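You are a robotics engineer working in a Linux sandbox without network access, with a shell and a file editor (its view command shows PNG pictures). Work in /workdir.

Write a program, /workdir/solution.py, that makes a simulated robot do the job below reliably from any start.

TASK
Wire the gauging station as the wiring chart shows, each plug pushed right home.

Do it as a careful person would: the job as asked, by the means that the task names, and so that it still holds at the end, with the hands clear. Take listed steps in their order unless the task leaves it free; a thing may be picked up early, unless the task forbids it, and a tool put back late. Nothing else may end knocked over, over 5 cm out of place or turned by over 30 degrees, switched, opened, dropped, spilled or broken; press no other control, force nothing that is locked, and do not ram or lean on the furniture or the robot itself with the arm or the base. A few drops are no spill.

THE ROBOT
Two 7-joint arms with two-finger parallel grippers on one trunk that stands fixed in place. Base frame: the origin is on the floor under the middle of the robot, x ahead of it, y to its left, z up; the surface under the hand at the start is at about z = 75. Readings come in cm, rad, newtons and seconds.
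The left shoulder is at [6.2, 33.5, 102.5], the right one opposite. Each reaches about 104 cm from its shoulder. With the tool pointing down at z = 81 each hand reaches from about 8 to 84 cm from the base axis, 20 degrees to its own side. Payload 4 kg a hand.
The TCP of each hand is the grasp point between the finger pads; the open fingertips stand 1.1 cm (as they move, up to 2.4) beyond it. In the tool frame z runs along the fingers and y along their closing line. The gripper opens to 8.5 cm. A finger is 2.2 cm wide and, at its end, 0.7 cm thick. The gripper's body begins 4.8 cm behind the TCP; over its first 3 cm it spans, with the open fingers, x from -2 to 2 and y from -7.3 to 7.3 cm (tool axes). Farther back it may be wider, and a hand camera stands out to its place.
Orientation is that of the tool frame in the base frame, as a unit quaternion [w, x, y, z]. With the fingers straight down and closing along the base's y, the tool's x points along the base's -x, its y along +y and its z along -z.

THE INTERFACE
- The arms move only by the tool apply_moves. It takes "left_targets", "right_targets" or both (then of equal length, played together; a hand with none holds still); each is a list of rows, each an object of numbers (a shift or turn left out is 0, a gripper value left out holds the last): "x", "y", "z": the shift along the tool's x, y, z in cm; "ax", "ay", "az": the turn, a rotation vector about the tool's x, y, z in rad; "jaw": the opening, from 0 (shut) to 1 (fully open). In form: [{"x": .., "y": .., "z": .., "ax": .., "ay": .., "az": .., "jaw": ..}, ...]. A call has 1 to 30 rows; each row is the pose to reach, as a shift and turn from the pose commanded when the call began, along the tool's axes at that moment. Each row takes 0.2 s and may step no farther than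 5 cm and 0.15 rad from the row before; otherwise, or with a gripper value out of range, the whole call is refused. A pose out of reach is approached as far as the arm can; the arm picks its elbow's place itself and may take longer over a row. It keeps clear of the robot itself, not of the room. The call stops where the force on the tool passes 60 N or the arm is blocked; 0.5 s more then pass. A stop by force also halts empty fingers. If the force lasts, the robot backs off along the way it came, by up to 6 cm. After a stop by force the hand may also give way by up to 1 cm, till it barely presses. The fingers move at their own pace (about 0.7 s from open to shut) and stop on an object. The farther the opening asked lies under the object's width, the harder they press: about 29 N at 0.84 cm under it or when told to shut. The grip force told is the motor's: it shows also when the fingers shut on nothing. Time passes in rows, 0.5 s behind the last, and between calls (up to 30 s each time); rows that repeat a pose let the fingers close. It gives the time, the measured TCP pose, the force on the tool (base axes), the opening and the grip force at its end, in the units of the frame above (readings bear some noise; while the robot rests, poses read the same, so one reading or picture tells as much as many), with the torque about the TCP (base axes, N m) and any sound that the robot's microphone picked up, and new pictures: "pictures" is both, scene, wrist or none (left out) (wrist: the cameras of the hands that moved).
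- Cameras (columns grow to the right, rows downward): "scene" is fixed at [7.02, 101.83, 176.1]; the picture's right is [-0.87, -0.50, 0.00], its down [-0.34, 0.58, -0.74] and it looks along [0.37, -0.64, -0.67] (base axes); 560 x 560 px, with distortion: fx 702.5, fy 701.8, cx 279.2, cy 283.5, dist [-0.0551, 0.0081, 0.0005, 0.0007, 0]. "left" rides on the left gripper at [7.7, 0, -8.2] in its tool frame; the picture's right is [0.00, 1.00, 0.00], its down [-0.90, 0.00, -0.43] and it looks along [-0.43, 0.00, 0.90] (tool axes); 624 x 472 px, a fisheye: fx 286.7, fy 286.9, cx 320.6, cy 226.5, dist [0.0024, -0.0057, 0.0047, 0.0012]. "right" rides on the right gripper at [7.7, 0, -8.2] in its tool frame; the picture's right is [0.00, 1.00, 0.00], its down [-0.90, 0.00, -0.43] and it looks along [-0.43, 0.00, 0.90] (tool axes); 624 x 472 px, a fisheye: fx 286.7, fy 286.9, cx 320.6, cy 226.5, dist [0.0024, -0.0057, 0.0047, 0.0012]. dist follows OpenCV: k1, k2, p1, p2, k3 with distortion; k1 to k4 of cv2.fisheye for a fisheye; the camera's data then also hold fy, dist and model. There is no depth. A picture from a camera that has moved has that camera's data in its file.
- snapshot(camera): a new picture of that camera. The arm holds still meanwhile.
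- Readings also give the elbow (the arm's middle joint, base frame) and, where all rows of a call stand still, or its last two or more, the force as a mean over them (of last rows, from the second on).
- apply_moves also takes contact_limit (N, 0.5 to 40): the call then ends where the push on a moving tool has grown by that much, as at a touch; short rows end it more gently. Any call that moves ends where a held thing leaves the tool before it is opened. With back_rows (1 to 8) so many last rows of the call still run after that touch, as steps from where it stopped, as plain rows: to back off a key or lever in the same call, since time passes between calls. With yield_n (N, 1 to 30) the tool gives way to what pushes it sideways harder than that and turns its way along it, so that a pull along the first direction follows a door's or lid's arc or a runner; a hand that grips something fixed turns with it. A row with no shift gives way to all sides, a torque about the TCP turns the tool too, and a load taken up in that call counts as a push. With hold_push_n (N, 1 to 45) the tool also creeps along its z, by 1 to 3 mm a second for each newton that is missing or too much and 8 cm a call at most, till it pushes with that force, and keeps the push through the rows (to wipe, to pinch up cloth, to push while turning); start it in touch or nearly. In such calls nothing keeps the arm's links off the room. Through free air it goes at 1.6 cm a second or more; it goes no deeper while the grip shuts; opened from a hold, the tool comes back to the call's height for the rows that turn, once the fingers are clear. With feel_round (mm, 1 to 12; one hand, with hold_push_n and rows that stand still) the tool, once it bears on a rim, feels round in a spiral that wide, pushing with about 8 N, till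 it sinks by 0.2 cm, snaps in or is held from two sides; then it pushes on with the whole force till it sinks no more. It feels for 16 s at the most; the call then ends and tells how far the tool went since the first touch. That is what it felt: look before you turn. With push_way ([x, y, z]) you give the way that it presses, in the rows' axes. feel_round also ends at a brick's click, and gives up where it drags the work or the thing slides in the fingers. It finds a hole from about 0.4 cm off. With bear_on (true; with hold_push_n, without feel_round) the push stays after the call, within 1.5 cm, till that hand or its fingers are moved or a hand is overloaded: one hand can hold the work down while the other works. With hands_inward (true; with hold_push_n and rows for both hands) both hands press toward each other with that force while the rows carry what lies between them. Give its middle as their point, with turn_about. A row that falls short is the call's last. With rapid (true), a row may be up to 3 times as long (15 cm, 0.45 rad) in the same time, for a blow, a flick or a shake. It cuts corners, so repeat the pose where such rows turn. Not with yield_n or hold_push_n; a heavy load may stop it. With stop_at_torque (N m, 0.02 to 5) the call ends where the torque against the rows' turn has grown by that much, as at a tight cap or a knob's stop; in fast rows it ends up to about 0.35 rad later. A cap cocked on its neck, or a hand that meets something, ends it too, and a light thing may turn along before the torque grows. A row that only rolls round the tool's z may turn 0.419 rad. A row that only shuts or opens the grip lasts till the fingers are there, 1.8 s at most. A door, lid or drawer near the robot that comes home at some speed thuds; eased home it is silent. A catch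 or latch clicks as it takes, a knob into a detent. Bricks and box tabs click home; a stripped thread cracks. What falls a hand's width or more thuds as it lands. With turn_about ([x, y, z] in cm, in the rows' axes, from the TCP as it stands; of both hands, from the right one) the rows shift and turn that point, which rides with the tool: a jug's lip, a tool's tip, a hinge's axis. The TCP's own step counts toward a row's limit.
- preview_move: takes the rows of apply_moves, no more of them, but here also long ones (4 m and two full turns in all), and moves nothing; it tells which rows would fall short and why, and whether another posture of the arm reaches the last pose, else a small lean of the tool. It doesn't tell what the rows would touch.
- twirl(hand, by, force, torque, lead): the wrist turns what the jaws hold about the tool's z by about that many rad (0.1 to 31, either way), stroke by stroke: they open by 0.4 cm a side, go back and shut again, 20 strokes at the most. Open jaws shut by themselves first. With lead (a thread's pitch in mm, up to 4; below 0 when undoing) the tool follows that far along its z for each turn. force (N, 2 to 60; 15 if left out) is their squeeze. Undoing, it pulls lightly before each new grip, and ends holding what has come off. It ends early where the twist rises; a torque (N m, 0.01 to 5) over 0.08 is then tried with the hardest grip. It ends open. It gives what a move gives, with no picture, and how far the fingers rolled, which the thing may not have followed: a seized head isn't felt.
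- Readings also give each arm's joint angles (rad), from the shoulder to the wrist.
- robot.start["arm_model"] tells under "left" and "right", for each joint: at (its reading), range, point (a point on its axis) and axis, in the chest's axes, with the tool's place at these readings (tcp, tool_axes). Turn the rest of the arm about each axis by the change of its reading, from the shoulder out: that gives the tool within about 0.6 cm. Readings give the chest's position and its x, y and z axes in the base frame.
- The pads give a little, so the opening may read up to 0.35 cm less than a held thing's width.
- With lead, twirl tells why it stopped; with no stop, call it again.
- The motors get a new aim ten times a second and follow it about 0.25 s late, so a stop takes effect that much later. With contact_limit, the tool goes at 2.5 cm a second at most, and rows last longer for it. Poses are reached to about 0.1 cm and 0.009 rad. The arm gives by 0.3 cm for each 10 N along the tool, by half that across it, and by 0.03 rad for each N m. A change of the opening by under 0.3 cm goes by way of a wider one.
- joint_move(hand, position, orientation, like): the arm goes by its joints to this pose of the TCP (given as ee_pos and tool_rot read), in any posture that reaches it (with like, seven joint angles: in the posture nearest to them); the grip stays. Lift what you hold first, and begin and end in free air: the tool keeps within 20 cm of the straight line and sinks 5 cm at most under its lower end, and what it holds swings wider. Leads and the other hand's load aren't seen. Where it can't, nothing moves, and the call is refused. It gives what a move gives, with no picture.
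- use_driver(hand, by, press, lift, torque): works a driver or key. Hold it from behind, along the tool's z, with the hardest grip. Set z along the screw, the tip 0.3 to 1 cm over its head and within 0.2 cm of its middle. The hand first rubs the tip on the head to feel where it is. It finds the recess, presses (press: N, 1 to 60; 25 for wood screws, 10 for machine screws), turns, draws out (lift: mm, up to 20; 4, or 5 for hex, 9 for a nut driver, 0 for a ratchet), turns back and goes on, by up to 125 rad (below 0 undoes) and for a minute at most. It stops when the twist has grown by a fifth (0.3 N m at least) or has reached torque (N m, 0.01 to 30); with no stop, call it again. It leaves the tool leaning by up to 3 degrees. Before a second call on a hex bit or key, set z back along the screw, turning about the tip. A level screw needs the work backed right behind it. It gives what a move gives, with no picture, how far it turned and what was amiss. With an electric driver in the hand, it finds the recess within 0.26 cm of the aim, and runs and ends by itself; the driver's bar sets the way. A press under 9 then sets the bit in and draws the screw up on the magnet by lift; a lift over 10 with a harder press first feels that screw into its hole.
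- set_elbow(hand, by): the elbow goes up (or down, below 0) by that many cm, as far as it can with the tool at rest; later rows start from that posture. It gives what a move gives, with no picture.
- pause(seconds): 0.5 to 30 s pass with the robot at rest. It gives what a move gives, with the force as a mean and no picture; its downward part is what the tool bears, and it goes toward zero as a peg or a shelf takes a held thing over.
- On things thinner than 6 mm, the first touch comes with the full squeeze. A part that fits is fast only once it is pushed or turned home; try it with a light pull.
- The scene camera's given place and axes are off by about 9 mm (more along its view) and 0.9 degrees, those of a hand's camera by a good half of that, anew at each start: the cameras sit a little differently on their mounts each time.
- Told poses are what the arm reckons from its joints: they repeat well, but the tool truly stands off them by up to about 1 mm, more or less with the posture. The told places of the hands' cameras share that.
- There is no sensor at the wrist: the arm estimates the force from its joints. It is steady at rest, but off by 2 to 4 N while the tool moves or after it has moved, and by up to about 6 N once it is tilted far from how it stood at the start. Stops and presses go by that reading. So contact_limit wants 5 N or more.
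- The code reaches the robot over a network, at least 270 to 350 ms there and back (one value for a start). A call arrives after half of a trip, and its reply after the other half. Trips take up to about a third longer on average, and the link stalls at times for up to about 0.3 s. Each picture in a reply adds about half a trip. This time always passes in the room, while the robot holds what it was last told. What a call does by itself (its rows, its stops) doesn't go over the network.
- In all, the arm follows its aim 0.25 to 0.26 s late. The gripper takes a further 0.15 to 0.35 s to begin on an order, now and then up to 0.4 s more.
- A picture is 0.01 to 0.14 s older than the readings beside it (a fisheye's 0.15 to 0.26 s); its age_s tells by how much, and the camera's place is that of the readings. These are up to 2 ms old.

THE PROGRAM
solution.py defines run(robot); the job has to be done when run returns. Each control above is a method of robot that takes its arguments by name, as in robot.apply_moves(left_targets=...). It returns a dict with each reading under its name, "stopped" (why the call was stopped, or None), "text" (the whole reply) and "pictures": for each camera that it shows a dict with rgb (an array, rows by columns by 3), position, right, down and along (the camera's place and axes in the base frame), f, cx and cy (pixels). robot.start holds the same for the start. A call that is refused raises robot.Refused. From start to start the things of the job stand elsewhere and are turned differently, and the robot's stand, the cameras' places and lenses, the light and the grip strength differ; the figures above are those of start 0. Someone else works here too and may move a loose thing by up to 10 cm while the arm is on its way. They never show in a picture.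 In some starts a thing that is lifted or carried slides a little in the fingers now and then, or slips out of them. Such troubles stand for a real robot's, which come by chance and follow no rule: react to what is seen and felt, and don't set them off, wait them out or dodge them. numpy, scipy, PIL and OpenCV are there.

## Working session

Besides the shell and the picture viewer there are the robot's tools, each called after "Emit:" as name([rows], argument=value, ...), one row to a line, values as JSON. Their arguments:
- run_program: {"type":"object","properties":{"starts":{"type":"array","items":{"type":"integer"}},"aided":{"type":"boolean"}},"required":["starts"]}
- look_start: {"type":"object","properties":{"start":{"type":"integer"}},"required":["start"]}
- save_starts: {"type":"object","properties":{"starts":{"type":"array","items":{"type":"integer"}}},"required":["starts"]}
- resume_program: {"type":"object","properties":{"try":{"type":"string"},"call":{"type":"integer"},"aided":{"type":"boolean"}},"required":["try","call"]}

Start 0 reads:
t: 0.0
left_ee_pos: [50.35, 37.39, 109.33]
left_tool_rot: [0.001, 0.002, 1.0, 0.0]
left_wrist_force: [0.0, 0.0, 0.0]
left_moment: [0.0, 0.0, 0.0]
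left_gripper_width: 8.51
left_grasp_force: 0.1
left_joint angles: [0.466, 0.384, 0.876, 1.346, -0.293, 1.543, -2.759]
left_elbow: [20.79, 26.4, 141.28]
right_ee_pos: [37.17, -5.76, 115.27]
right_tool_rot: [0.0, 0.0, 1.0, 0.0]
right_wrist_force: [0.0, 0.0, 0.0]
right_moment: [0.0, 0.0, 0.0]
right_gripper_width: 8.51
right_grasp_force: 0.1
right_joint angles: [0.733, 0.241, 0.024, 1.237, -0.005, 1.663, 2.433]
right_elbow: [13.89, -26.69, 143.32]
chest position: [0.01, 0.01, 102.48]
chest axes: [[1.0, 0.0, 0.0], [0.0, 1.0, 0.0], [0.0, 0.0, 1.0]]
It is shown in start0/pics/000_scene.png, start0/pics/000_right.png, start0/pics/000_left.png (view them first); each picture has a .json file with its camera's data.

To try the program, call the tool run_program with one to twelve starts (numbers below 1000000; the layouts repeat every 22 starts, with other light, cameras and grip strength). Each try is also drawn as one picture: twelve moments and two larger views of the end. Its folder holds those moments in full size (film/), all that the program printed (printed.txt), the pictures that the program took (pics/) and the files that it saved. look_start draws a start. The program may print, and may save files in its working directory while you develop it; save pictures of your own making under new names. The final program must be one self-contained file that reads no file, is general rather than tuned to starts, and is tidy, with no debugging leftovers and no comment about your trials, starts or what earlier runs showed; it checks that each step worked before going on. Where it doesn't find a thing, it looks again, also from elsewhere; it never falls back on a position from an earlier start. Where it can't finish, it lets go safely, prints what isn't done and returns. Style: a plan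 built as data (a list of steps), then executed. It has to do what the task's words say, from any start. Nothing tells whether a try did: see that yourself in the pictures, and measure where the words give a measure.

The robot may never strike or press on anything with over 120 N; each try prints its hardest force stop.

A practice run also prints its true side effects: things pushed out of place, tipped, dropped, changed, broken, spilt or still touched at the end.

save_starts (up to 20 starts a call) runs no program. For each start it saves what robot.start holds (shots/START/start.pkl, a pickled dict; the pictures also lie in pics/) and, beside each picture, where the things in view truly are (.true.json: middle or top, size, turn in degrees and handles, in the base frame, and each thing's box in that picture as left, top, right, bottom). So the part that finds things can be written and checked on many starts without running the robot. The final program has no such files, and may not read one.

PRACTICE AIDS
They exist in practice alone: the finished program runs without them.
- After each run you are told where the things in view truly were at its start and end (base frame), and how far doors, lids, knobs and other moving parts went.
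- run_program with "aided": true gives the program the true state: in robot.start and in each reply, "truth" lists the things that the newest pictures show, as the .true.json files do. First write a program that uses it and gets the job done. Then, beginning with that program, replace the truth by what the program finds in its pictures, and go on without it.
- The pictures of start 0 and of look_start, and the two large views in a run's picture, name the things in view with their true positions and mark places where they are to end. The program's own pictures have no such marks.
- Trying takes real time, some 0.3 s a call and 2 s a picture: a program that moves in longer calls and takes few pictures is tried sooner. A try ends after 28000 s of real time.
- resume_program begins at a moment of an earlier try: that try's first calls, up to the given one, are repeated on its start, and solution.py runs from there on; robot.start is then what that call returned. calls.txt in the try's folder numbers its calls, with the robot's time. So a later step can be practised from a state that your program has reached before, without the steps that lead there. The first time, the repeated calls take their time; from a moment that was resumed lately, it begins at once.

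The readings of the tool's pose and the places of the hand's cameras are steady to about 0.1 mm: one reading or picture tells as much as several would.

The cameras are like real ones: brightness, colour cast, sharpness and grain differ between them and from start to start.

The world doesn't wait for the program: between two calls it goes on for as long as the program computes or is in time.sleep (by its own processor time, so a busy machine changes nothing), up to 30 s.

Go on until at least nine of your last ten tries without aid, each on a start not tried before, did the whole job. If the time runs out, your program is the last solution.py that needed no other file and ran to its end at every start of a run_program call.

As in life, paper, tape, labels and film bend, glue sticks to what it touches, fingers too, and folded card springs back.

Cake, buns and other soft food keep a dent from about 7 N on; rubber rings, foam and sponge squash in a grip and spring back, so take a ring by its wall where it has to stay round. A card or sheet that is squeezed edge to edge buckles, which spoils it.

```bash
cd /workdir; ls -laR . | head -50; cat start0/pics/*.json; nproc; free -g; python3 -c "import cv2, numpy, scipy; print(cv2.__version__, numpy.__version__, scipy.__version__)"
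```

```text
.:
total 16
drwxr-xr-x  4 agent agent 4096 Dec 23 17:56 .
drwxr-xr-x 22 root  root  4096 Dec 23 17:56 ..
drwxr-xr-x  2 agent agent 4096 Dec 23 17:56 pics
drwxr-xr-x  3 agent agent 4096 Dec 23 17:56 start0

./pics:
total 8
drwxr-xr-x 2 agent agent 4096 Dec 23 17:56 .
drwxr-xr-x 4 agent agent 4096 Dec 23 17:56 ..

./start0:
total 12
drwxr-xr-x 3 agent agent 4096 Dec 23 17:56 .
drwxr-xr-x 4 agent agent 4096 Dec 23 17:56 ..
drwxr-xr-x 2 agent agent 4096 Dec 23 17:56 pics

./start0/pics:
total 1320
drwxr-xr-x 2 agent agent   4096 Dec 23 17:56 .
drwxr-xr-x 3 agent agent   4096 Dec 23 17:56 ..
-rw-r--r-- 1 agent agent    271 Jan  1  1970 000_left.json
-rw-r--r-- 1 agent agent 377265 Jan  1  1970 000_left.png
-rw-r--r-- 1 agent agent    266 Jan  1  1970 000_right.json
-rw-r--r-- 1 agent agent 434204 Jan  1  1970 000_right.png
-rw-r--r-- 1 agent agent    274 Jan  1  1970 000_scene.json
-rw-r--r-- 1 agent agent 511328 Jan  1  1970 000_scene.png
{"position": [42.61, 37.46, 117.46], "right": [0.0047, 1.0, -0.0012], "down": [0.9033, -0.0038, 0.4289], "along": [0.4289, -0.0032, -0.9033], "f": 286.7, "cx": 320.6, "cy": 226.5, "fy": 286.9, "dist": [0.0024, -0.0057, 0.0047, 0.0012], "model": "fisheye", "age_s": 0.188}{"position": [29.49, -5.74, 123.36], "right": [0.0003, 1.0, -0.001], "down": [0.9037, 0.0002, 0.428], "along": [0.428, -0.001, -0.9037], "f": 286.7, "cx": 320.6, "cy": 226.5, "fy": 286.9, "dist": [0.0024, -0.0057, 0.0047, 0.0012], "model": "fisheye", "age_s": 0.254}{"position": [7.02, 101.83, 176.1], "right": [-0.8652, -0.5014, 0.0], "down": [-0.3362, 0.5802, -0.7418], "along": [0.3719, -0.6418, -0.6706], "f": 702.5, "cx": 279.2, "cy": 283.5, "fy": 701.8, "dist": [-0.0551, 0.0081, 0.0005, 0.0007, 0], "model": "radial", "age_s": 0.035}2
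               total        used        free      shared  buff/cache   available
Mem:               3           0           3           0           0           3
Swap:              0           0           0
4.12.0 2.3.5 1.16.1
```

View /workdir/start0/pics/000_scene.png

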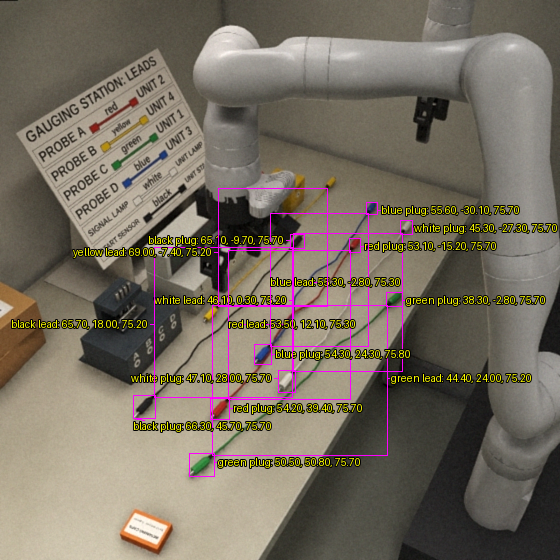

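View /workdir/start0/pics/000_right.png

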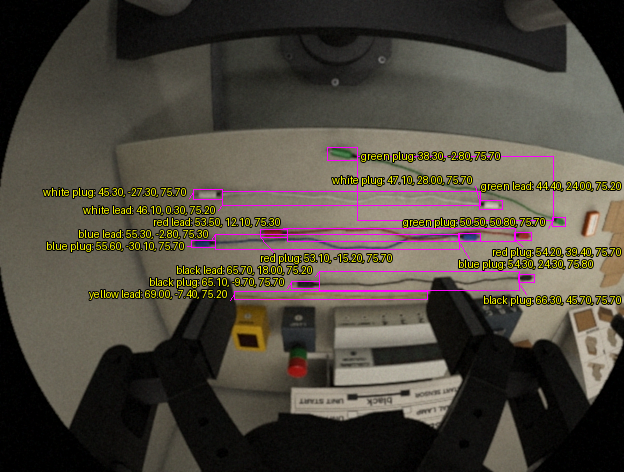

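View /workdir/start0/pics/000_left.png

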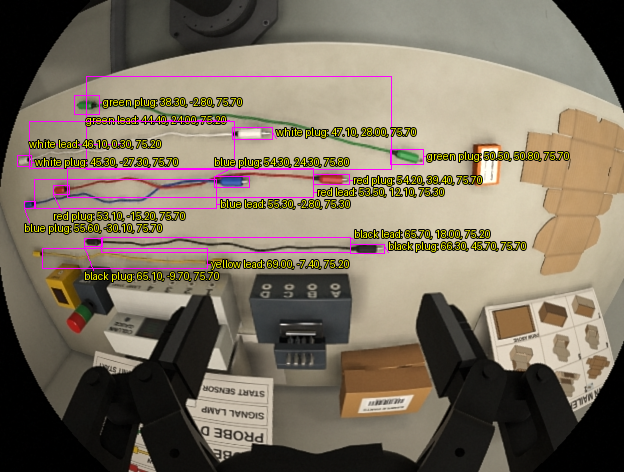

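Emit:
save_starts(starts=[0,1,2,3,4,5,6,7,8,9,10,11])

```text
shots/0: start.pkl, pics/000_scene.true.json, pics/000_right.true.json, pics/000_left.true.json
shots/1: start.pkl, pics/000_scene.true.json, pics/000_right.true.json, pics/000_left.true.json
shots/2: start.pkl, pics/000_scene.true.json, pics/000_right.true.json, pics/000_left.true.json
shots/3: start.pkl, pics/000_scene.true.json, pics/000_right.true.json, pics/000_left.true.json
shots/4: start.pkl, pics/000_scene.true.json, pics/000_right.true.json, pics/000_left.true.json
shots/5: start.pkl, pics/000_scene.true.json, pics/000_right.true.json, pics/000_left.true.json
shots/6: start.pkl, pics/000_scene.true.json, pics/000_right.true.json, pics/000_left.true.json
shots/7: start.pkl, pics/000_scene.true.json, pics/000_right.true.json, pics/000_left.true.json
shots/8: start.pkl, pics/000_scene.true.json, pics/000_right.true.json, pics/000_left.true.json
shots/9: start.pkl, pics/000_scene.true.json, pics/000_right.true.json, pics/000_left.true.json
shots/10: start.pkl, pics/000_scene.true.json, pics/000_right.true.json, pics/000_left.true.json
shots/11: start.pkl, pics/000_scene.true.json, pics/000_right.true.json, pics/000_left.true.json
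```

Emit:
look_start(start=1)

```text
t: 0.0
left_ee_pos: [39.21, 24.07, 113.92]
left_tool_rot: [0.0, -0.001, 1.0, 0.0]
left_wrist_force: [0.0, 0.0, 0.0]
left_moment: [0.0, 0.0, 0.0]
left_gripper_width: 8.53
left_grasp_force: 0.1
left_joint angles: [-0.297, 0.105, -0.628, 1.471, 0.061, 1.585, 2.812]
left_elbow: [9.69, 34.8, 144.4]
right_ee_pos: [44.59, -11.5, 111.05]
right_tool_rot: [0.001, 0.001, 1.0, 0.001]
right_wrist_force: [0.0, 0.0, 0.0]
right_moment: [0.0, 0.0, 0.0]
right_gripper_width: 8.53
right_grasp_force: 0.0
right_joint angles: [0.216, 0.339, -0.435, 1.272, 0.14, 1.557, 2.51]
right_elbow: [19.5, -30.62, 142.3]
chest position: [0.0, 0.01, 102.49]
chest axes: [[1.0, 0.0004, 0.0], [-0.0004, 1.0, 0.0], [0.0, 0.0, 1.0]]
pictures: runs/002_start1/pics/000_scene.png, runs/002_start1/pics/000_right.png, runs/002_start1/pics/000_left.png
```

```bash
cd /workdir; ls shots/0 shots/0/pics; cat shots/0/pics/000_scene.true.json; echo; cat shots/0/pics/000_left.true.json; echo; python3 -c "
import pickle
s=pickle.load(open('shots/0/start.pkl','rb'))
for k,v in s.items():
    if k=='pictures':
        for c,p in v.items(): print(c,{a:(b.shape if hasattr(b,'shape') and a=='rgb' else b) for a,b in p.items()})
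    else: print(k,v)
"
```

```text
shots/0:
pics
start.pkl

shots/0/pics:
000_left.json
000_left.png
000_left.true.json
000_right.json
000_right.png
000_right.true.json
000_scene.json
000_scene.png
000_scene.true.json
{"time_s": 0.0, "things": [{"name": "green lead", "centre": [44.4, 24.0, 75.2], "corners": [[38.8, -0.3, 75.7], [38.8, -0.3, 75.7], [50.0, 48.4, 75.7], [50.0, 48.4, 75.7]], "top_z": 75.7, "box": [212, 305, 387, 455]}, {"name": "green plug", "centre": [50.5, 50.8, 75.7], "size": [1.4, 1.4, 5.4], "yaw": -52.0, "tilt": 90, "foot_top_z": [75.0, 76.4], "box": [189, 453, 214, 476]}, {"name": "green plug", "centre": [38.3, -2.8, 75.7], "size": [1.4, 1.4, 5.4], "yaw": -79.0, "tilt": 90, "foot_top_z": [75.0, 76.4], "box": [386, 292, 402, 306]}, {"name": "white lead", "centre": [46.1, 0.3, 75.2], "corners": [[45.3, -24.6, 75.7], [45.3, -24.6, 75.7], [47.0, 25.3, 75.7], [47.0, 25.3, 75.7]], "top_z": 75.7, "box": [293, 233, 402, 371]}, {"name": "white plug", "centre": [47.1, 28.0, 75.7], "size": [1.4, 1.4, 5.8], "yaw": -111.0, "tilt": 90, "foot_top_z": [75.0, 76.4], "box": [278, 370, 295, 392]}, {"name": "white plug", "centre": [45.3, -27.3, 75.7], "size": [1.4, 1.4, 5.8], "yaw": -44.0, "tilt": 90, "foot_top_z": [75.0, 76.4], "box": [400, 220, 412, 234]}, {"name": "red lead", "centre": [53.5, 12.1, 75.3], "corners": [[54.1, 37.0, 75.7], [53.2, -12.8, 75.7], [53.2, -12.8, 75.7], [54.1, 37.0, 75.7]], "top_z": 75.7, "box": [228, 250, 350, 399]}, {"name": "red plug", "centre": [54.2, 39.4, 75.7], "size": [1.4, 1.4, 5.4], "yaw": -4.0, "tilt": 90, "foot_top_z": [75.0, 76.4], "box": [210, 398, 229, 419]}, {"name": "red plug", "centre": [53.1, -15.2, 75.7], "size": [1.4, 1.4, 5.4], "yaw": -150.0, "tilt": 90, "foot_top_z": [75.0, 76.4], "box": [349, 238, 360, 252]}, {"name": "blue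 lead", "centre": [55.3, -2.8, 75.3], "corners": [[54.1, 21.9, 75.8], [55.5, -27.6, 75.7], [55.5, -27.6, 75.7], [54.1, 21.9, 75.8]], "top_z": 75.8, "box": [270, 213, 368, 346]}, {"name": "blue plug", "centre": [54.3, 24.3, 75.8], "size": [1.4, 1.4, 5.4], "yaw": -157.0, "tilt": 89, "foot_top_z": [75.0, 76.5], "box": [254, 344, 271, 364]}, {"name": "blue plug", "centre": [55.6, -30.1, 75.7], "size": [1.4, 1.4, 5.4], "yaw": -48.0, "tilt": 90, "foot_top_z": [75.0, 76.4], "box": [366, 202, 377, 214]}, {"name": "black lead", "centre": [65.7, 18.0, 75.2], "corners": [[65.1, -7.0, 75.7], [65.1, -7.0, 75.7], [66.2, 43.0, 75.7], [66.2, 43.0, 75.7]], "top_z": 75.7, "box": [154, 247, 292, 397]}, {"name": "black plug", "centre": [66.3, 45.7, 75.7], "size": [1.4, 1.4, 5.8], "yaw": -63.0, "tilt": 90, "foot_top_z": [75.0, 76.4], "box": [133, 395, 155, 418]}, {"name": "black plug", "centre": [65.1, -9.7, 75.7], "size": [1.4, 1.4, 5.8], "yaw": -101.0, "tilt": 90, "foot_top_z": [75.0, 76.4], "box": [290, 234, 304, 248]}, {"name": "yellow lead", "centre": [69.0, -7.4, 75.2], "corners": [[69.0, 17.6, 75.7], [69.0, -32.4, 75.7], [69.0, -32.4, 75.7], [69.0, 17.6, 75.7]], "top_z": 75.7, "box": [218, 188, 327, 306]}]}
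{"time_s": 0.0, "things": [{"name": "green lead", "centre": [44.4, 24.0, 75.2], "corners": [[38.8, -0.3, 75.7], [38.8, -0.3, 75.7], [50.0, 48.4, 75.7], [50.0, 48.4, 75.7]], "top_z": 75.7, "box": [86, 76, 391, 169]}, {"name": "green plug", "centre": [50.5, 50.8, 75.7], "size": [1.4, 1.4, 5.4], "yaw": -52.0, "tilt": 90, "foot_top_z": [75.0, 76.4], "box": [390, 149, 423, 164]}, {"name": "green plug", "centre": [38.3, -2.8, 75.7], "size": [1.4, 1.4, 5.4], "yaw": -79.0, "tilt": 90, "foot_top_z": [75.0, 76.4], "box": [74, 95, 99, 114]}, {"name": "white lead", "centre": [46.1, 0.3, 75.2], "corners": [[45.3, -24.6, 75.7], [45.3, -24.6, 75.7], [47.0, 25.3, 75.7], [47.0, 25.3, 75.7]], "top_z": 75.7, "box": [29, 121, 234, 168]}, {"name": "white plug", "centre": [47.1, 28.0, 75.7], "size": [1.4, 1.4, 5.8], "yaw": -111.0, "tilt": 90, "foot_top_z": [75.0, 76.4], "box": [232, 127, 272, 139]}, {"name": "white plug", "centre": [45.3, -27.3, 75.7], "size": [1.4, 1.4, 5.8], "yaw": -44.0, "tilt": 90, "foot_top_z": [75.0, 76.4], "box": [17, 155, 31, 166]}, {"name": "red lead", "centre": [53.5, 12.1, 75.3], "corners": [[54.1, 37.0, 75.7], [53.2, -12.8, 75.7], [53.2, -12.8, 75.7], [54.1, 37.0, 75.7]], "top_z": 75.7, "box": [67, 168, 313, 197]}, {"name": "red plug", "centre": [54.2, 39.4, 75.7], "size": [1.4, 1.4, 5.4], "yaw": -4.0, "tilt": 90, "foot_top_z": [75.0, 76.4], "box": [313, 174, 349, 184]}, {"name": "red plug", "centre": [53.1, -15.2, 75.7], "size": [1.4, 1.4, 5.4], "yaw": -150.0, "tilt": 90, "foot_top_z": [75.0, 76.4], "box": [53, 185, 69, 194]}, {"name": "blue lead", "centre": [55.3, -2.8, 75.3], "corners": [[54.1, 21.9, 75.8], [55.5, -27.6, 75.7], [55.5, -27.6, 75.7], [54.1, 21.9, 75.8]], "top_z": 75.8, "box": [34, 179, 216, 208]}, {"name": "blue plug", "centre": [54.3, 24.3, 75.8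], "size": [1.4, 1.4, 5.4], "yaw": -157.0, "tilt": 89, "foot_top_z": [75.0, 76.5], "box": [214, 176, 249, 187]}, {"name": "blue plug", "centre": [55.6, -30.1, 75.7], "size": [1.4, 1.4, 5.4], "yaw": -48.0, "tilt": 90, "foot_top_z": [75.0, 76.4], "box": [24, 201, 35, 208]}, {"name": "black lead", "centre": [65.7, 18.0, 75.2], "corners": [[65.1, -7.0, 75.7], [65.1, -7.0, 75.7], [66.2, 43.0, 75.7], [66.2, 43.0, 75.7]], "top_z": 75.7, "box": [101, 237, 350, 252]}, {"name": "black plug", "centre": [66.3, 45.7, 75.7], "size": [1.4, 1.4, 5.8], "yaw": -63.0, "tilt": 90, "foot_top_z": [75.0, 76.4], "box": [350, 244, 384, 253]}, {"name": "black plug", "centre": [65.1, -9.7, 75.7], "size": [1.4, 1.4, 5.8], "yaw": -101.0, "tilt": 90, "foot_top_z": [75.0, 76.4], "box": [84, 238, 102, 246]}, {"name": "yellow lead", "centre": [69.0, -7.4, 75.2], "corners": [[69.0, 17.6, 75.7], [69.0, -32.4, 75.7], [69.0, -32.4, 75.7], [69.0, 17.6, 75.7]], "top_z": 75.7, "box": [42, 248, 207, 268]}]}
stopped None
text t: 0.0
left_ee_pos: [50.35, 37.39, 109.33]
left_tool_rot: [0.001, 0.002, 1.0, 0.0]
left_wrist_force: [0.0, 0.0, 0.0]
left_moment: [0.0, 0.0, 0.0]
left_gripper_width: 8.51
left_grasp_force: 0.1
left_joint angles: [0.466, 0.384, 0.876, 1.346, -0.293, 1.543, -2.759]
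left_elbow: [20.79, 26.4, 141.28]
right_ee_pos: [37.17, -5.76, 115.27]
right_tool_rot: [0.0, 0.0, 1.0, 0.0]
right_wrist_force: [0.0, 0.0, 0.0]
right_moment: [0.0, 0.0, 0.0]
right_gripper_width: 8.51
right_grasp_force: 0.1
right_joint angles: [0.733, 0.241, 0.024, 1.237, -0.005, 1.663, 2.433]
right_elbow: [13.89, -26.69, 143.32]
chest position: [0.01, 0.01, 102.48]
chest axes: [[1.0, 0.0, 0.0], [0.0, 1.0, 0.0], [0.0, 0.0, 1.0]]
t 0.0
left_ee_pos [50.35, 37.39, 109.33]
left_tool_rot [0.001, 0.002, 1.0, 0.0]
left_wrist_force [0.0, 0.0, 0.0]
left_moment [0.0, 0.0, 0.0]
left_gripper_width 8.51
left_grasp_force 0.1
left_joint angles [0.466, 0.384, 0.876, 1.346, -0.293, 1.543, -2.759]
left_elbow [20.79, 26.4, 141.28]
right_ee_pos [37.17, -5.76, 115.27]
right_tool_rot [0.0, 0.0, 1.0, 0.0]
right_wrist_force [0.0, 0.0, 0.0]
right_moment [0.0, 0.0, 0.0]
right_gripper_width 8.51
right_grasp_force 0.1
right_joint angles [0.733, 0.241, 0.024, 1.237, -0.005, 1.663, 2.433]
right_elbow [13.89, -26.69, 143.32]
chest position [0.01, 0.01, 102.48]
chest axes [[1.0, 0.0, 0.0], [0.0, 1.0, 0.0], [0.0, 0.0, 1.0]]
scene {'position': array([  7.02, 101.83, 176.1 ]), 'right': array([-0.8652, -0.5014,  0.    ]), 'down': array([-0.3362,  0.5802, -0.7418]), 'along': array([ 0.3719, -0.6418, -0.6706]), 'f': 702.5, 'cx': 279.2, 'cy': 283.5, 'fy': 701.8, 'dist': array([-0.0551,  0.0081,  0.0005,  0.0007,  0.    ]), 'model': 'radial', 'age_s': 0.035, 'rgb': (560, 560, 3)}
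right {'position': array([ 29.49,  -5.74, 123.36]), 'right': array([ 3.e-04,  1.e+00, -1.e-03]), 'down': array([9.037e-01, 2.000e-04, 4.280e-01]), 'along': array([ 0.428 , -0.001 , -0.9037]), 'f': 286.7, 'cx': 320.6, 'cy': 226.5, 'fy': 286.9, 'dist': array([ 0.0024, -0.0057,  0.0047,  0.0012]), 'model': 'fisheye', 'age_s': 0.254, 'rgb': (472, 624, 3)}
left {'position': array([ 42.61,  37.46, 117.46]), 'right': array([ 0.0047,  1.    , -0.0012]), 'down': array([ 0.9033, -0.0038,  0.4289]), 'along': array([ 0.4289, -0.0032, -0.9033]), 'f': 286.7, 'cx': 320.6, 'cy': 226.5, 'fy': 286.9, 'dist': array([ 0.0024, -0.0057,  0.0047,  0.0012]), 'model': 'fisheye', 'age_s': 0.188, 'rgb': (472, 624, 3)}
arm_model {'left': {'at': [0.46688, 0.3845, 0.87528, 1.34513, -0.29304, 1.54235, -2.75884], 'range': [[-3.05433, 3.05433], [-2.19911, 2.19911], [-3.05433, 3.05433], [0.03491, 2.53073], [-3.05433, 3.05433], [-2.04204, 2.04204], [-3.05433, 3.05433]], 'point': [[6.0, 33.0, -12.84], [6.24, 33.48, 0.0], [13.58, 30.5, 19.5], [20.84, 26.38, 38.82], [40.42, 33.52, 38.08], [50.27, 37.42, 37.79], [50.3, 37.4, 21.04]], 'axis': [[0.0, 0.0, -1.0], [0.4501, 0.893, 0.0], [0.335, -0.1688, 0.927], [-0.3471, 0.8925, 0.288], [0.9287, 0.3699, -0.0269], [-0.3701, 0.929, -0.0008], [0.0017, -0.0001, -1.0]], 'slides': [False, False, False, False, False, False, False], 'tcp': [50.33, 37.4, 6.84], 'tool_axes': [[-1.0, 0.0037, -0.0017], [0.0037, 1.0, -0.0001], [0.0017, -0.0001, -1.0]]}, 'right': {'at': [0.73251, 0.24173, 0.02391, 1.23709, -0.00559, 1.66278, 2.43264], 'range': [[-3.05433, 3.05433], [-2.19911, 2.19911], [-3.05433, 3.05433], [0.03491, 2.53073], [-3.05433, 3.05433], [-2.04204, 2.04204], [-3.05433, 3.05433]], 'point': [[6.0, -33.0, -12.84], [6.36, -33.4, 0.0], [10.53, -30.51, 20.43], [13.86, -26.66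, 40.85], [29.19, -12.65, 42.76], [37.17, -5.76, 43.74], [37.17, -5.75, 26.99]], 'axis': [[0.0, 0.0, 1.0], [-0.6687, 0.7435, 0.0], [-0.178, -0.1601, -0.9709], [-0.6513, 0.7588, -0.0057], [-0.7553, -0.6489, -0.092], [-0.6517, 0.7585, -0.0001], [-0.0001, 0.0, 1.0]], 'slides': [False, False, False, False, False, False, False], 'tcp': [37.17, -5.75, 12.79], 'tool_axes': [[-1.0, -0.0008, -0.0001], [-0.0008, 1.0, 0.0], [0.0001, 0.0, -1.0]]}}
```

```bash
cd /workdir; mkdir -p tmp; python3 -c "
import cv2,numpy as np
ims=[cv2.imread(f'shots/{i}/pics/000_scene.png') for i in range(12)]
for k in range(2):
    a=ims[k*6:k*6+6]
    cv2.imwrite(f'tmp/m{k}.png',np.vstack([np.hstack(a[:3]),np.hstack(a[3:])]))
"
```

```text
(no output)
```

View /workdir/tmp/m0.png

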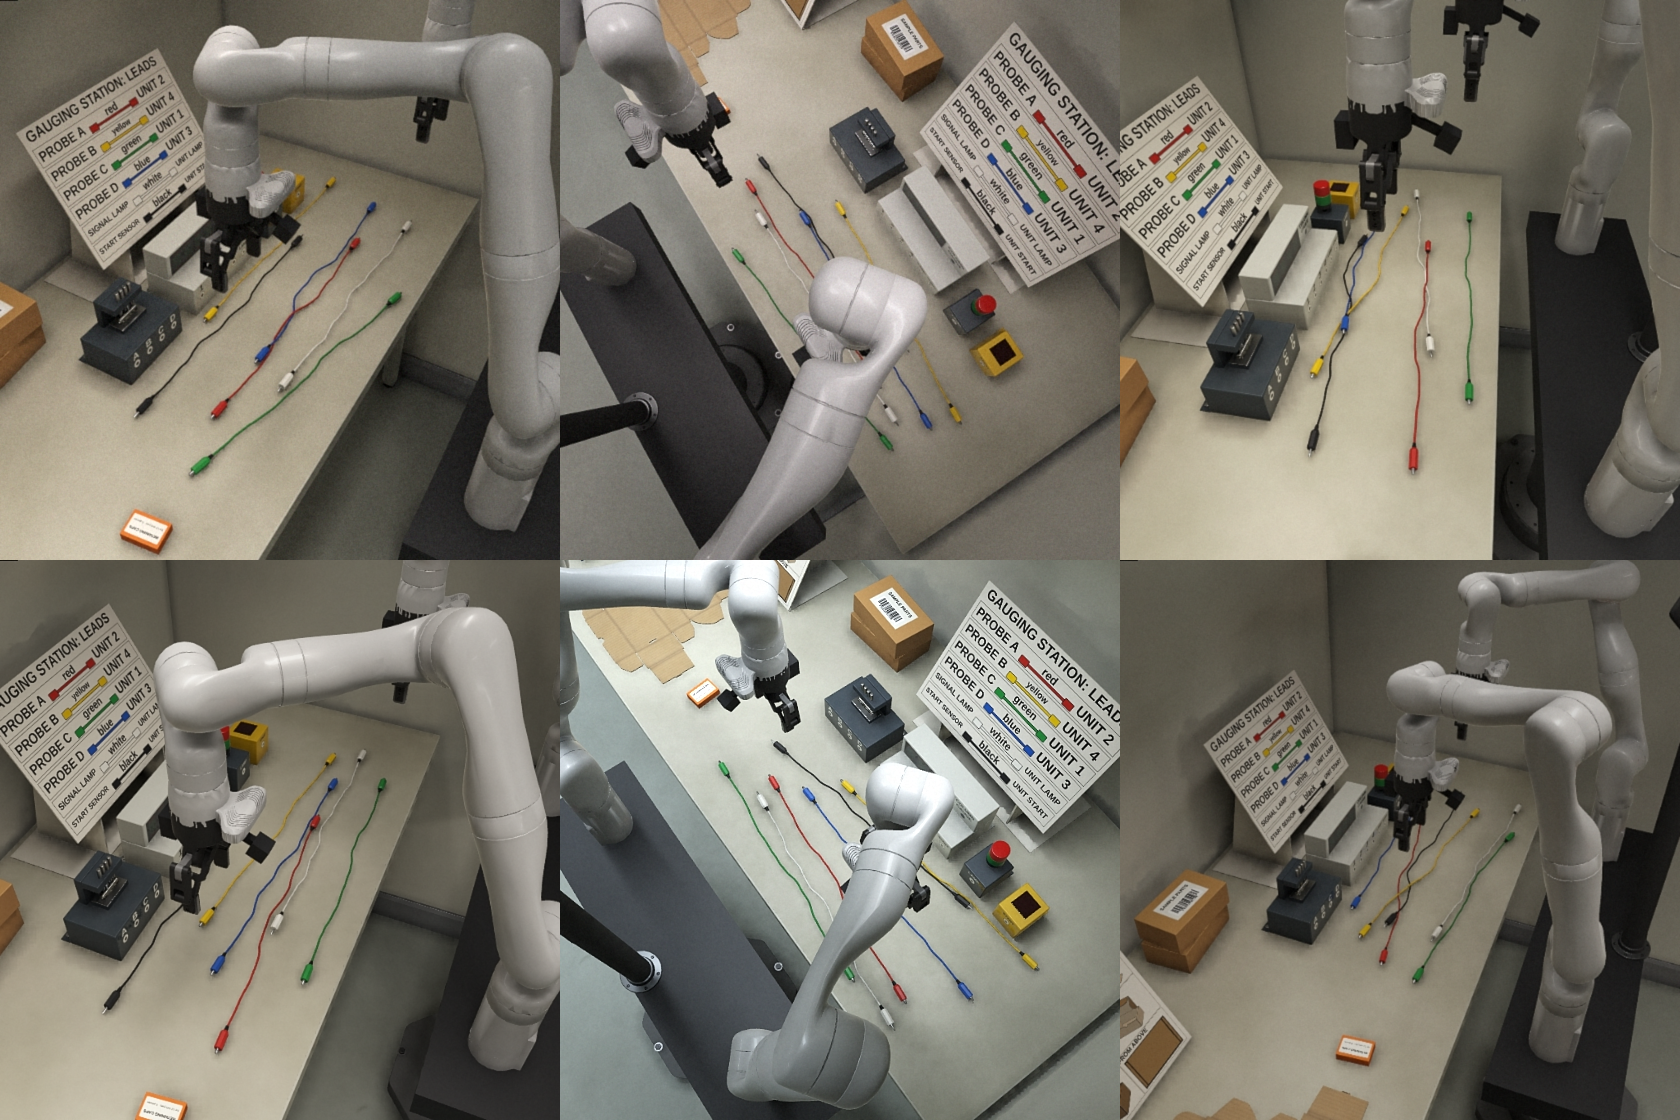

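View /workdir/tmp/m1.png

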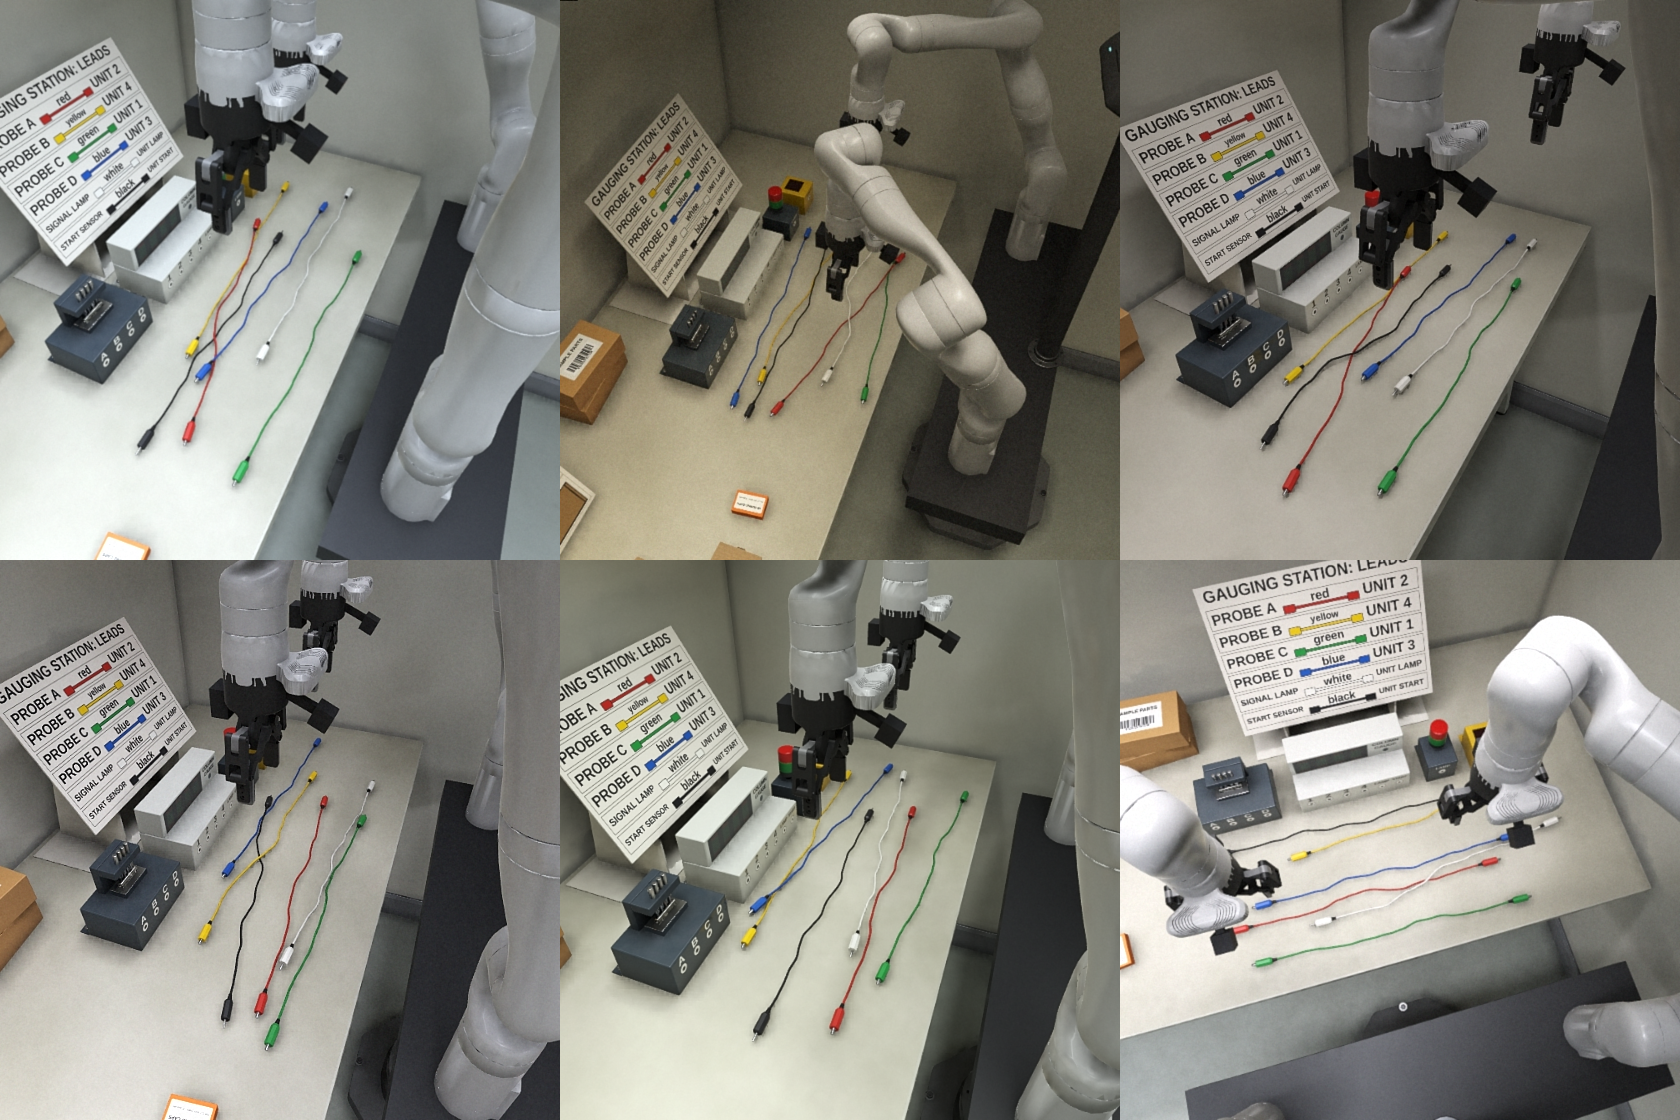

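Emit:
save_starts(starts=[12,13,14,15,16,17,18,19,20,21,22,23])

```text
shots/12: start.pkl, pics/000_scene.true.json, pics/000_right.true.json, pics/000_left.true.json
shots/13: start.pkl, pics/000_scene.true.json, pics/000_right.true.json, pics/000_left.true.json
shots/14: start.pkl, pics/000_scene.true.json, pics/000_right.true.json, pics/000_left.true.json
shots/15: start.pkl, pics/000_scene.true.json, pics/000_right.true.json, pics/000_left.true.json
shots/16: start.pkl, pics/000_scene.true.json, pics/000_right.true.json, pics/000_left.true.json
shots/17: start.pkl, pics/000_scene.true.json, pics/000_right.true.json, pics/000_left.true.json
shots/18: start.pkl, pics/000_scene.true.json, pics/000_right.true.json, pics/000_left.true.json
shots/19: start.pkl, pics/000_scene.true.json, pics/000_right.true.json, pics/000_left.true.json
shots/20: start.pkl, pics/000_scene.true.json, pics/000_right.true.json, pics/000_left.true.json
shots/21: start.pkl, pics/000_scene.true.json, pics/000_right.true.json, pics/000_left.true.json
shots/22: start.pkl, pics/000_scene.true.json, pics/000_right.true.json, pics/000_left.true.json
shots/23: start.pkl, pics/000_scene.true.json, pics/000_right.true.json, pics/000_left.true.json
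```

```bash
cd /workdir; python3 -c "
import cv2,numpy as np
ims=[cv2.imread(f'shots/{i}/pics/000_scene.png') for i in range(12,24)]
for k in range(2):
    a=ims[k*6:k*6+6]
    cv2.imwrite(f'tmp/m{k}.png',np.vstack([np.hstack(a[:3]),np.hstack(a[3:])]))
import json
names=set()
for i in range(24):
    th={}
    for c in ['scene','left','right']:
        for t in json.load(open(f'shots/{i}/pics/000_{c}.true.json'))['things']:
            names.add(t['name'])
            if 'plug' in t['name']: th[(t['name'],tuple(t['centre']))]=t
    print(i,' '.join(f'{k[0][:3]}({k[1][0]:.0f},{k[1][1]:.0f},{k[1][2]:.1f})' for k in sorted(th)))
print(names)
"
```

```text
0 bla(65,-10,75.7) bla(66,46,75.7) blu(54,24,75.8) blu(56,-30,75.7) gre(38,-3,75.7) gre(50,51,75.7) red(53,-15,75.7) red(54,39,75.7) whi(45,-27,75.7) whi(47,28,75.7)
1 bla(50,36,75.7) bla(54,-19,75.7) blu(49,-36,75.7) blu(51,19,75.7) gre(32,19,75.7) gre(39,-35,75.7) red(44,33,75.7) red(44,-22,75.7) whi(42,24,75.7) whi(43,-31,75.7)
2 bla(53,30,75.7) bla(57,-24,75.7) blu(54,4,76.1) blu(57,-50,75.7) gre(29,17,75.7) gre(32,-38,75.7) red(37,31,75.7) red(41,-24,75.7) whi(37,7,75.7) whi(47,-47,75.7)
3 bla(67,-5,75.7) bla(68,51,75.7) blu(52,-18,75.7) blu(55,37,75.7) gre(40,32,75.7) gre(42,-22,75.7) red(48,50,75.7) red(52,-5,75.7) whi(49,24,75.7) whi(50,-31,75.7)
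4 bla(48,27,75.7) bla(58,-28,75.7) blu(46,12,75.7) blu(46,-43,75.7) gre(29,-26,75.7) gre(34,29,75.7) red(35,-35,75.7) red(41,19,75.7) whi(30,-38,75.7) whi(37,17,75.7)
5 bla(48,14,75.7) bla(48,-41,75.7) blu(58,12,75.7) blu(58,-43,75.7) gre(30,-27,75.7) gre(36,27,75.7) red(45,25,75.7) red(55,-29,75.7) whi(31,-41,75.7) whi(37,14,75.7)
6 bla(48,44,75.7) bla(49,-12,75.7) blu(44,-27,75.7) blu(46,28,75.7) gre(30,-13,75.7) gre(31,42,75.7) red(42,39,75.7) red(56,-14,75.8) whi(38,20,75.7) whi(40,-36,75.7)
7 bla(55,40,75.7) bla(57,-15,75.7) blu(60,38,75.7) blu(63,-17,75.7) gre(32,27,75.7) gre(39,-28,75.7) red(36,-16,75.8) red(50,37,75.7) whi(42,25,75.7) whi(44,-29,75.7)
8 bla(58,-30,75.7) bla(62,24,75.7) blu(50,-50,75.7) blu(56,4,75.7) gre(42,22,75.7) gre(42,-33,75.7) red(54,29,75.7) red(65,-25,75.7) whi(44,-51,75.7) whi(49,4,75.7)
9 bla(43,34,75.7) bla(55,-20,75.7) blu(52,-51,75.7) blu(55,4,75.7) gre(33,-20,75.7) gre(35,35,75.7) red(38,30,75.7) red(43,-24,75.7) whi(34,-34,75.7) whi(37,21,75.7)
10 bla(47,33,75.7) bla(48,-22,75.7) blu(50,-43,75.7) blu(59,11,75.8) gre(29,-37,75.7) gre(33,18,75.7) red(37,28,75.7) red(39,-27,75.7) whi(39,14,75.7) whi(45,-41,75.7)
11 bla(61,-25,75.7) bla(62,31,75.7) blu(48,24,75.7) blu(49,-31,75.7) gre(35,-29,75.7) gre(36,26,75.7) red(44,30,75.7) red(44,-25,75.7) whi(41,13,75.7) whi(50,-42,75.7)
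12 bla(54,-2,75.7) bla(62,53,75.7) blu(52,-28,75.7) blu(52,27,75.7) gre(33,-23,75.7) gre(37,32,75.7) red(41,42,75.7) red(46,-13,76.0) whi(44,32,75.7) whi(47,-23,75.7)
13 bla(58,-32,75.7) bla(67,22,75.7) blu(56,-47,75.7) blu(68,6,75.7) gre(39,-20,75.7) gre(47,34,75.7) red(57,36,75.7) red(68,-18,75.7) whi(48,17,75.7) whi(50,-39,75.7)
14 bla(54,-29,75.7) bla(61,25,75.7) blu(52,-38,75.7) blu(57,17,75.7) gre(41,-29,75.7) gre(47,26,75.7) red(51,-24,75.7) red(53,31,75.7) whi(39,-38,75.7) whi(47,16,75.7)
15 bla(48,-13,75.7) bla(58,42,75.7) blu(56,22,75.7) blu(58,-33,75.7) gre(33,22,75.7) gre(34,-32,75.7) red(35,33,75.7) red(42,-22,75.7) whi(29,-34,75.7) whi(38,20,75.8)
16 bla(44,-26,75.7) bla(49,29,75.7) blu(49,-31,75.7) blu(58,23,75.7) gre(33,-8,75.7) gre(40,46,75.7) red(42,-16,75.7) red(43,38,75.7) whi(34,-34,75.7) whi(39,21,75.7)
17 bla(56,-17,75.7) bla(62,38,75.7) blu(48,14,75.8) blu(59,-40,75.7) gre(39,-13,75.7) gre(46,41,75.7) red(47,-21,75.7) red(50,34,75.7) whi(36,21,75.7) whi(47,-34,75.7)
18 bla(59,-24,75.8) bla(62,31,75.7) blu(58,-52,75.7) blu(68,2,75.7) gre(42,-24,75.7) gre(46,31,75.7) red(51,-31,75.7) red(56,24,75.7) whi(44,-40,75.7) whi(47,15,75.7)
19 bla(53,-15,75.7) bla(53,40,75.7) blu(47,-38,75.7) blu(51,17,75.7) gre(35,-16,75.7) gre(36,38,75.7) red(43,39,75.7) red(46,-16,75.7) whi(33,25,75.8) whi(45,-29,75.7)
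20 bla(55,-8,75.7) bla(62,47,75.7) blu(61,24,75.7) blu(64,-30,75.7) gre(35,-32,75.7) gre(37,23,75.7) red(41,37,75.7) red(47,-17,75.7) whi(52,16,75.7) whi(53,-40,75.7)
21 bla(53,35,75.7) bla(57,-20,75.7) blu(43,22,75.7) blu(44,-33,75.7) gre(29,19,75.7) gre(31,-36,75.7) red(37,31,75.7) red(42,-23,75.7) whi(33,-46,75.7) whi(38,10,75.7)
22 bla(65,-10,75.7) bla(66,46,75.7) blu(54,24,75.8) blu(56,-30,75.7) gre(38,-3,75.7) gre(50,51,75.7) red(53,-15,75.7) red(54,39,75.7) whi(45,-27,75.7) whi(47,28,75.7)
23 bla(50,36,75.7) bla(54,-19,75.7) blu(49,-36,75.7) blu(51,19,75.7) gre(32,19,75.7) gre(39,-35,75.7) red(44,33,75.7) red(44,-22,75.7) whi(42,24,75.7) whi(43,-31,75.7)
{'green lead', 'yellow lead', 'white lead', 'black lead', 'red lead', 'black plug', 'blue plug', 'green plug', 'red plug', 'blue lead', 'white plug'}
```

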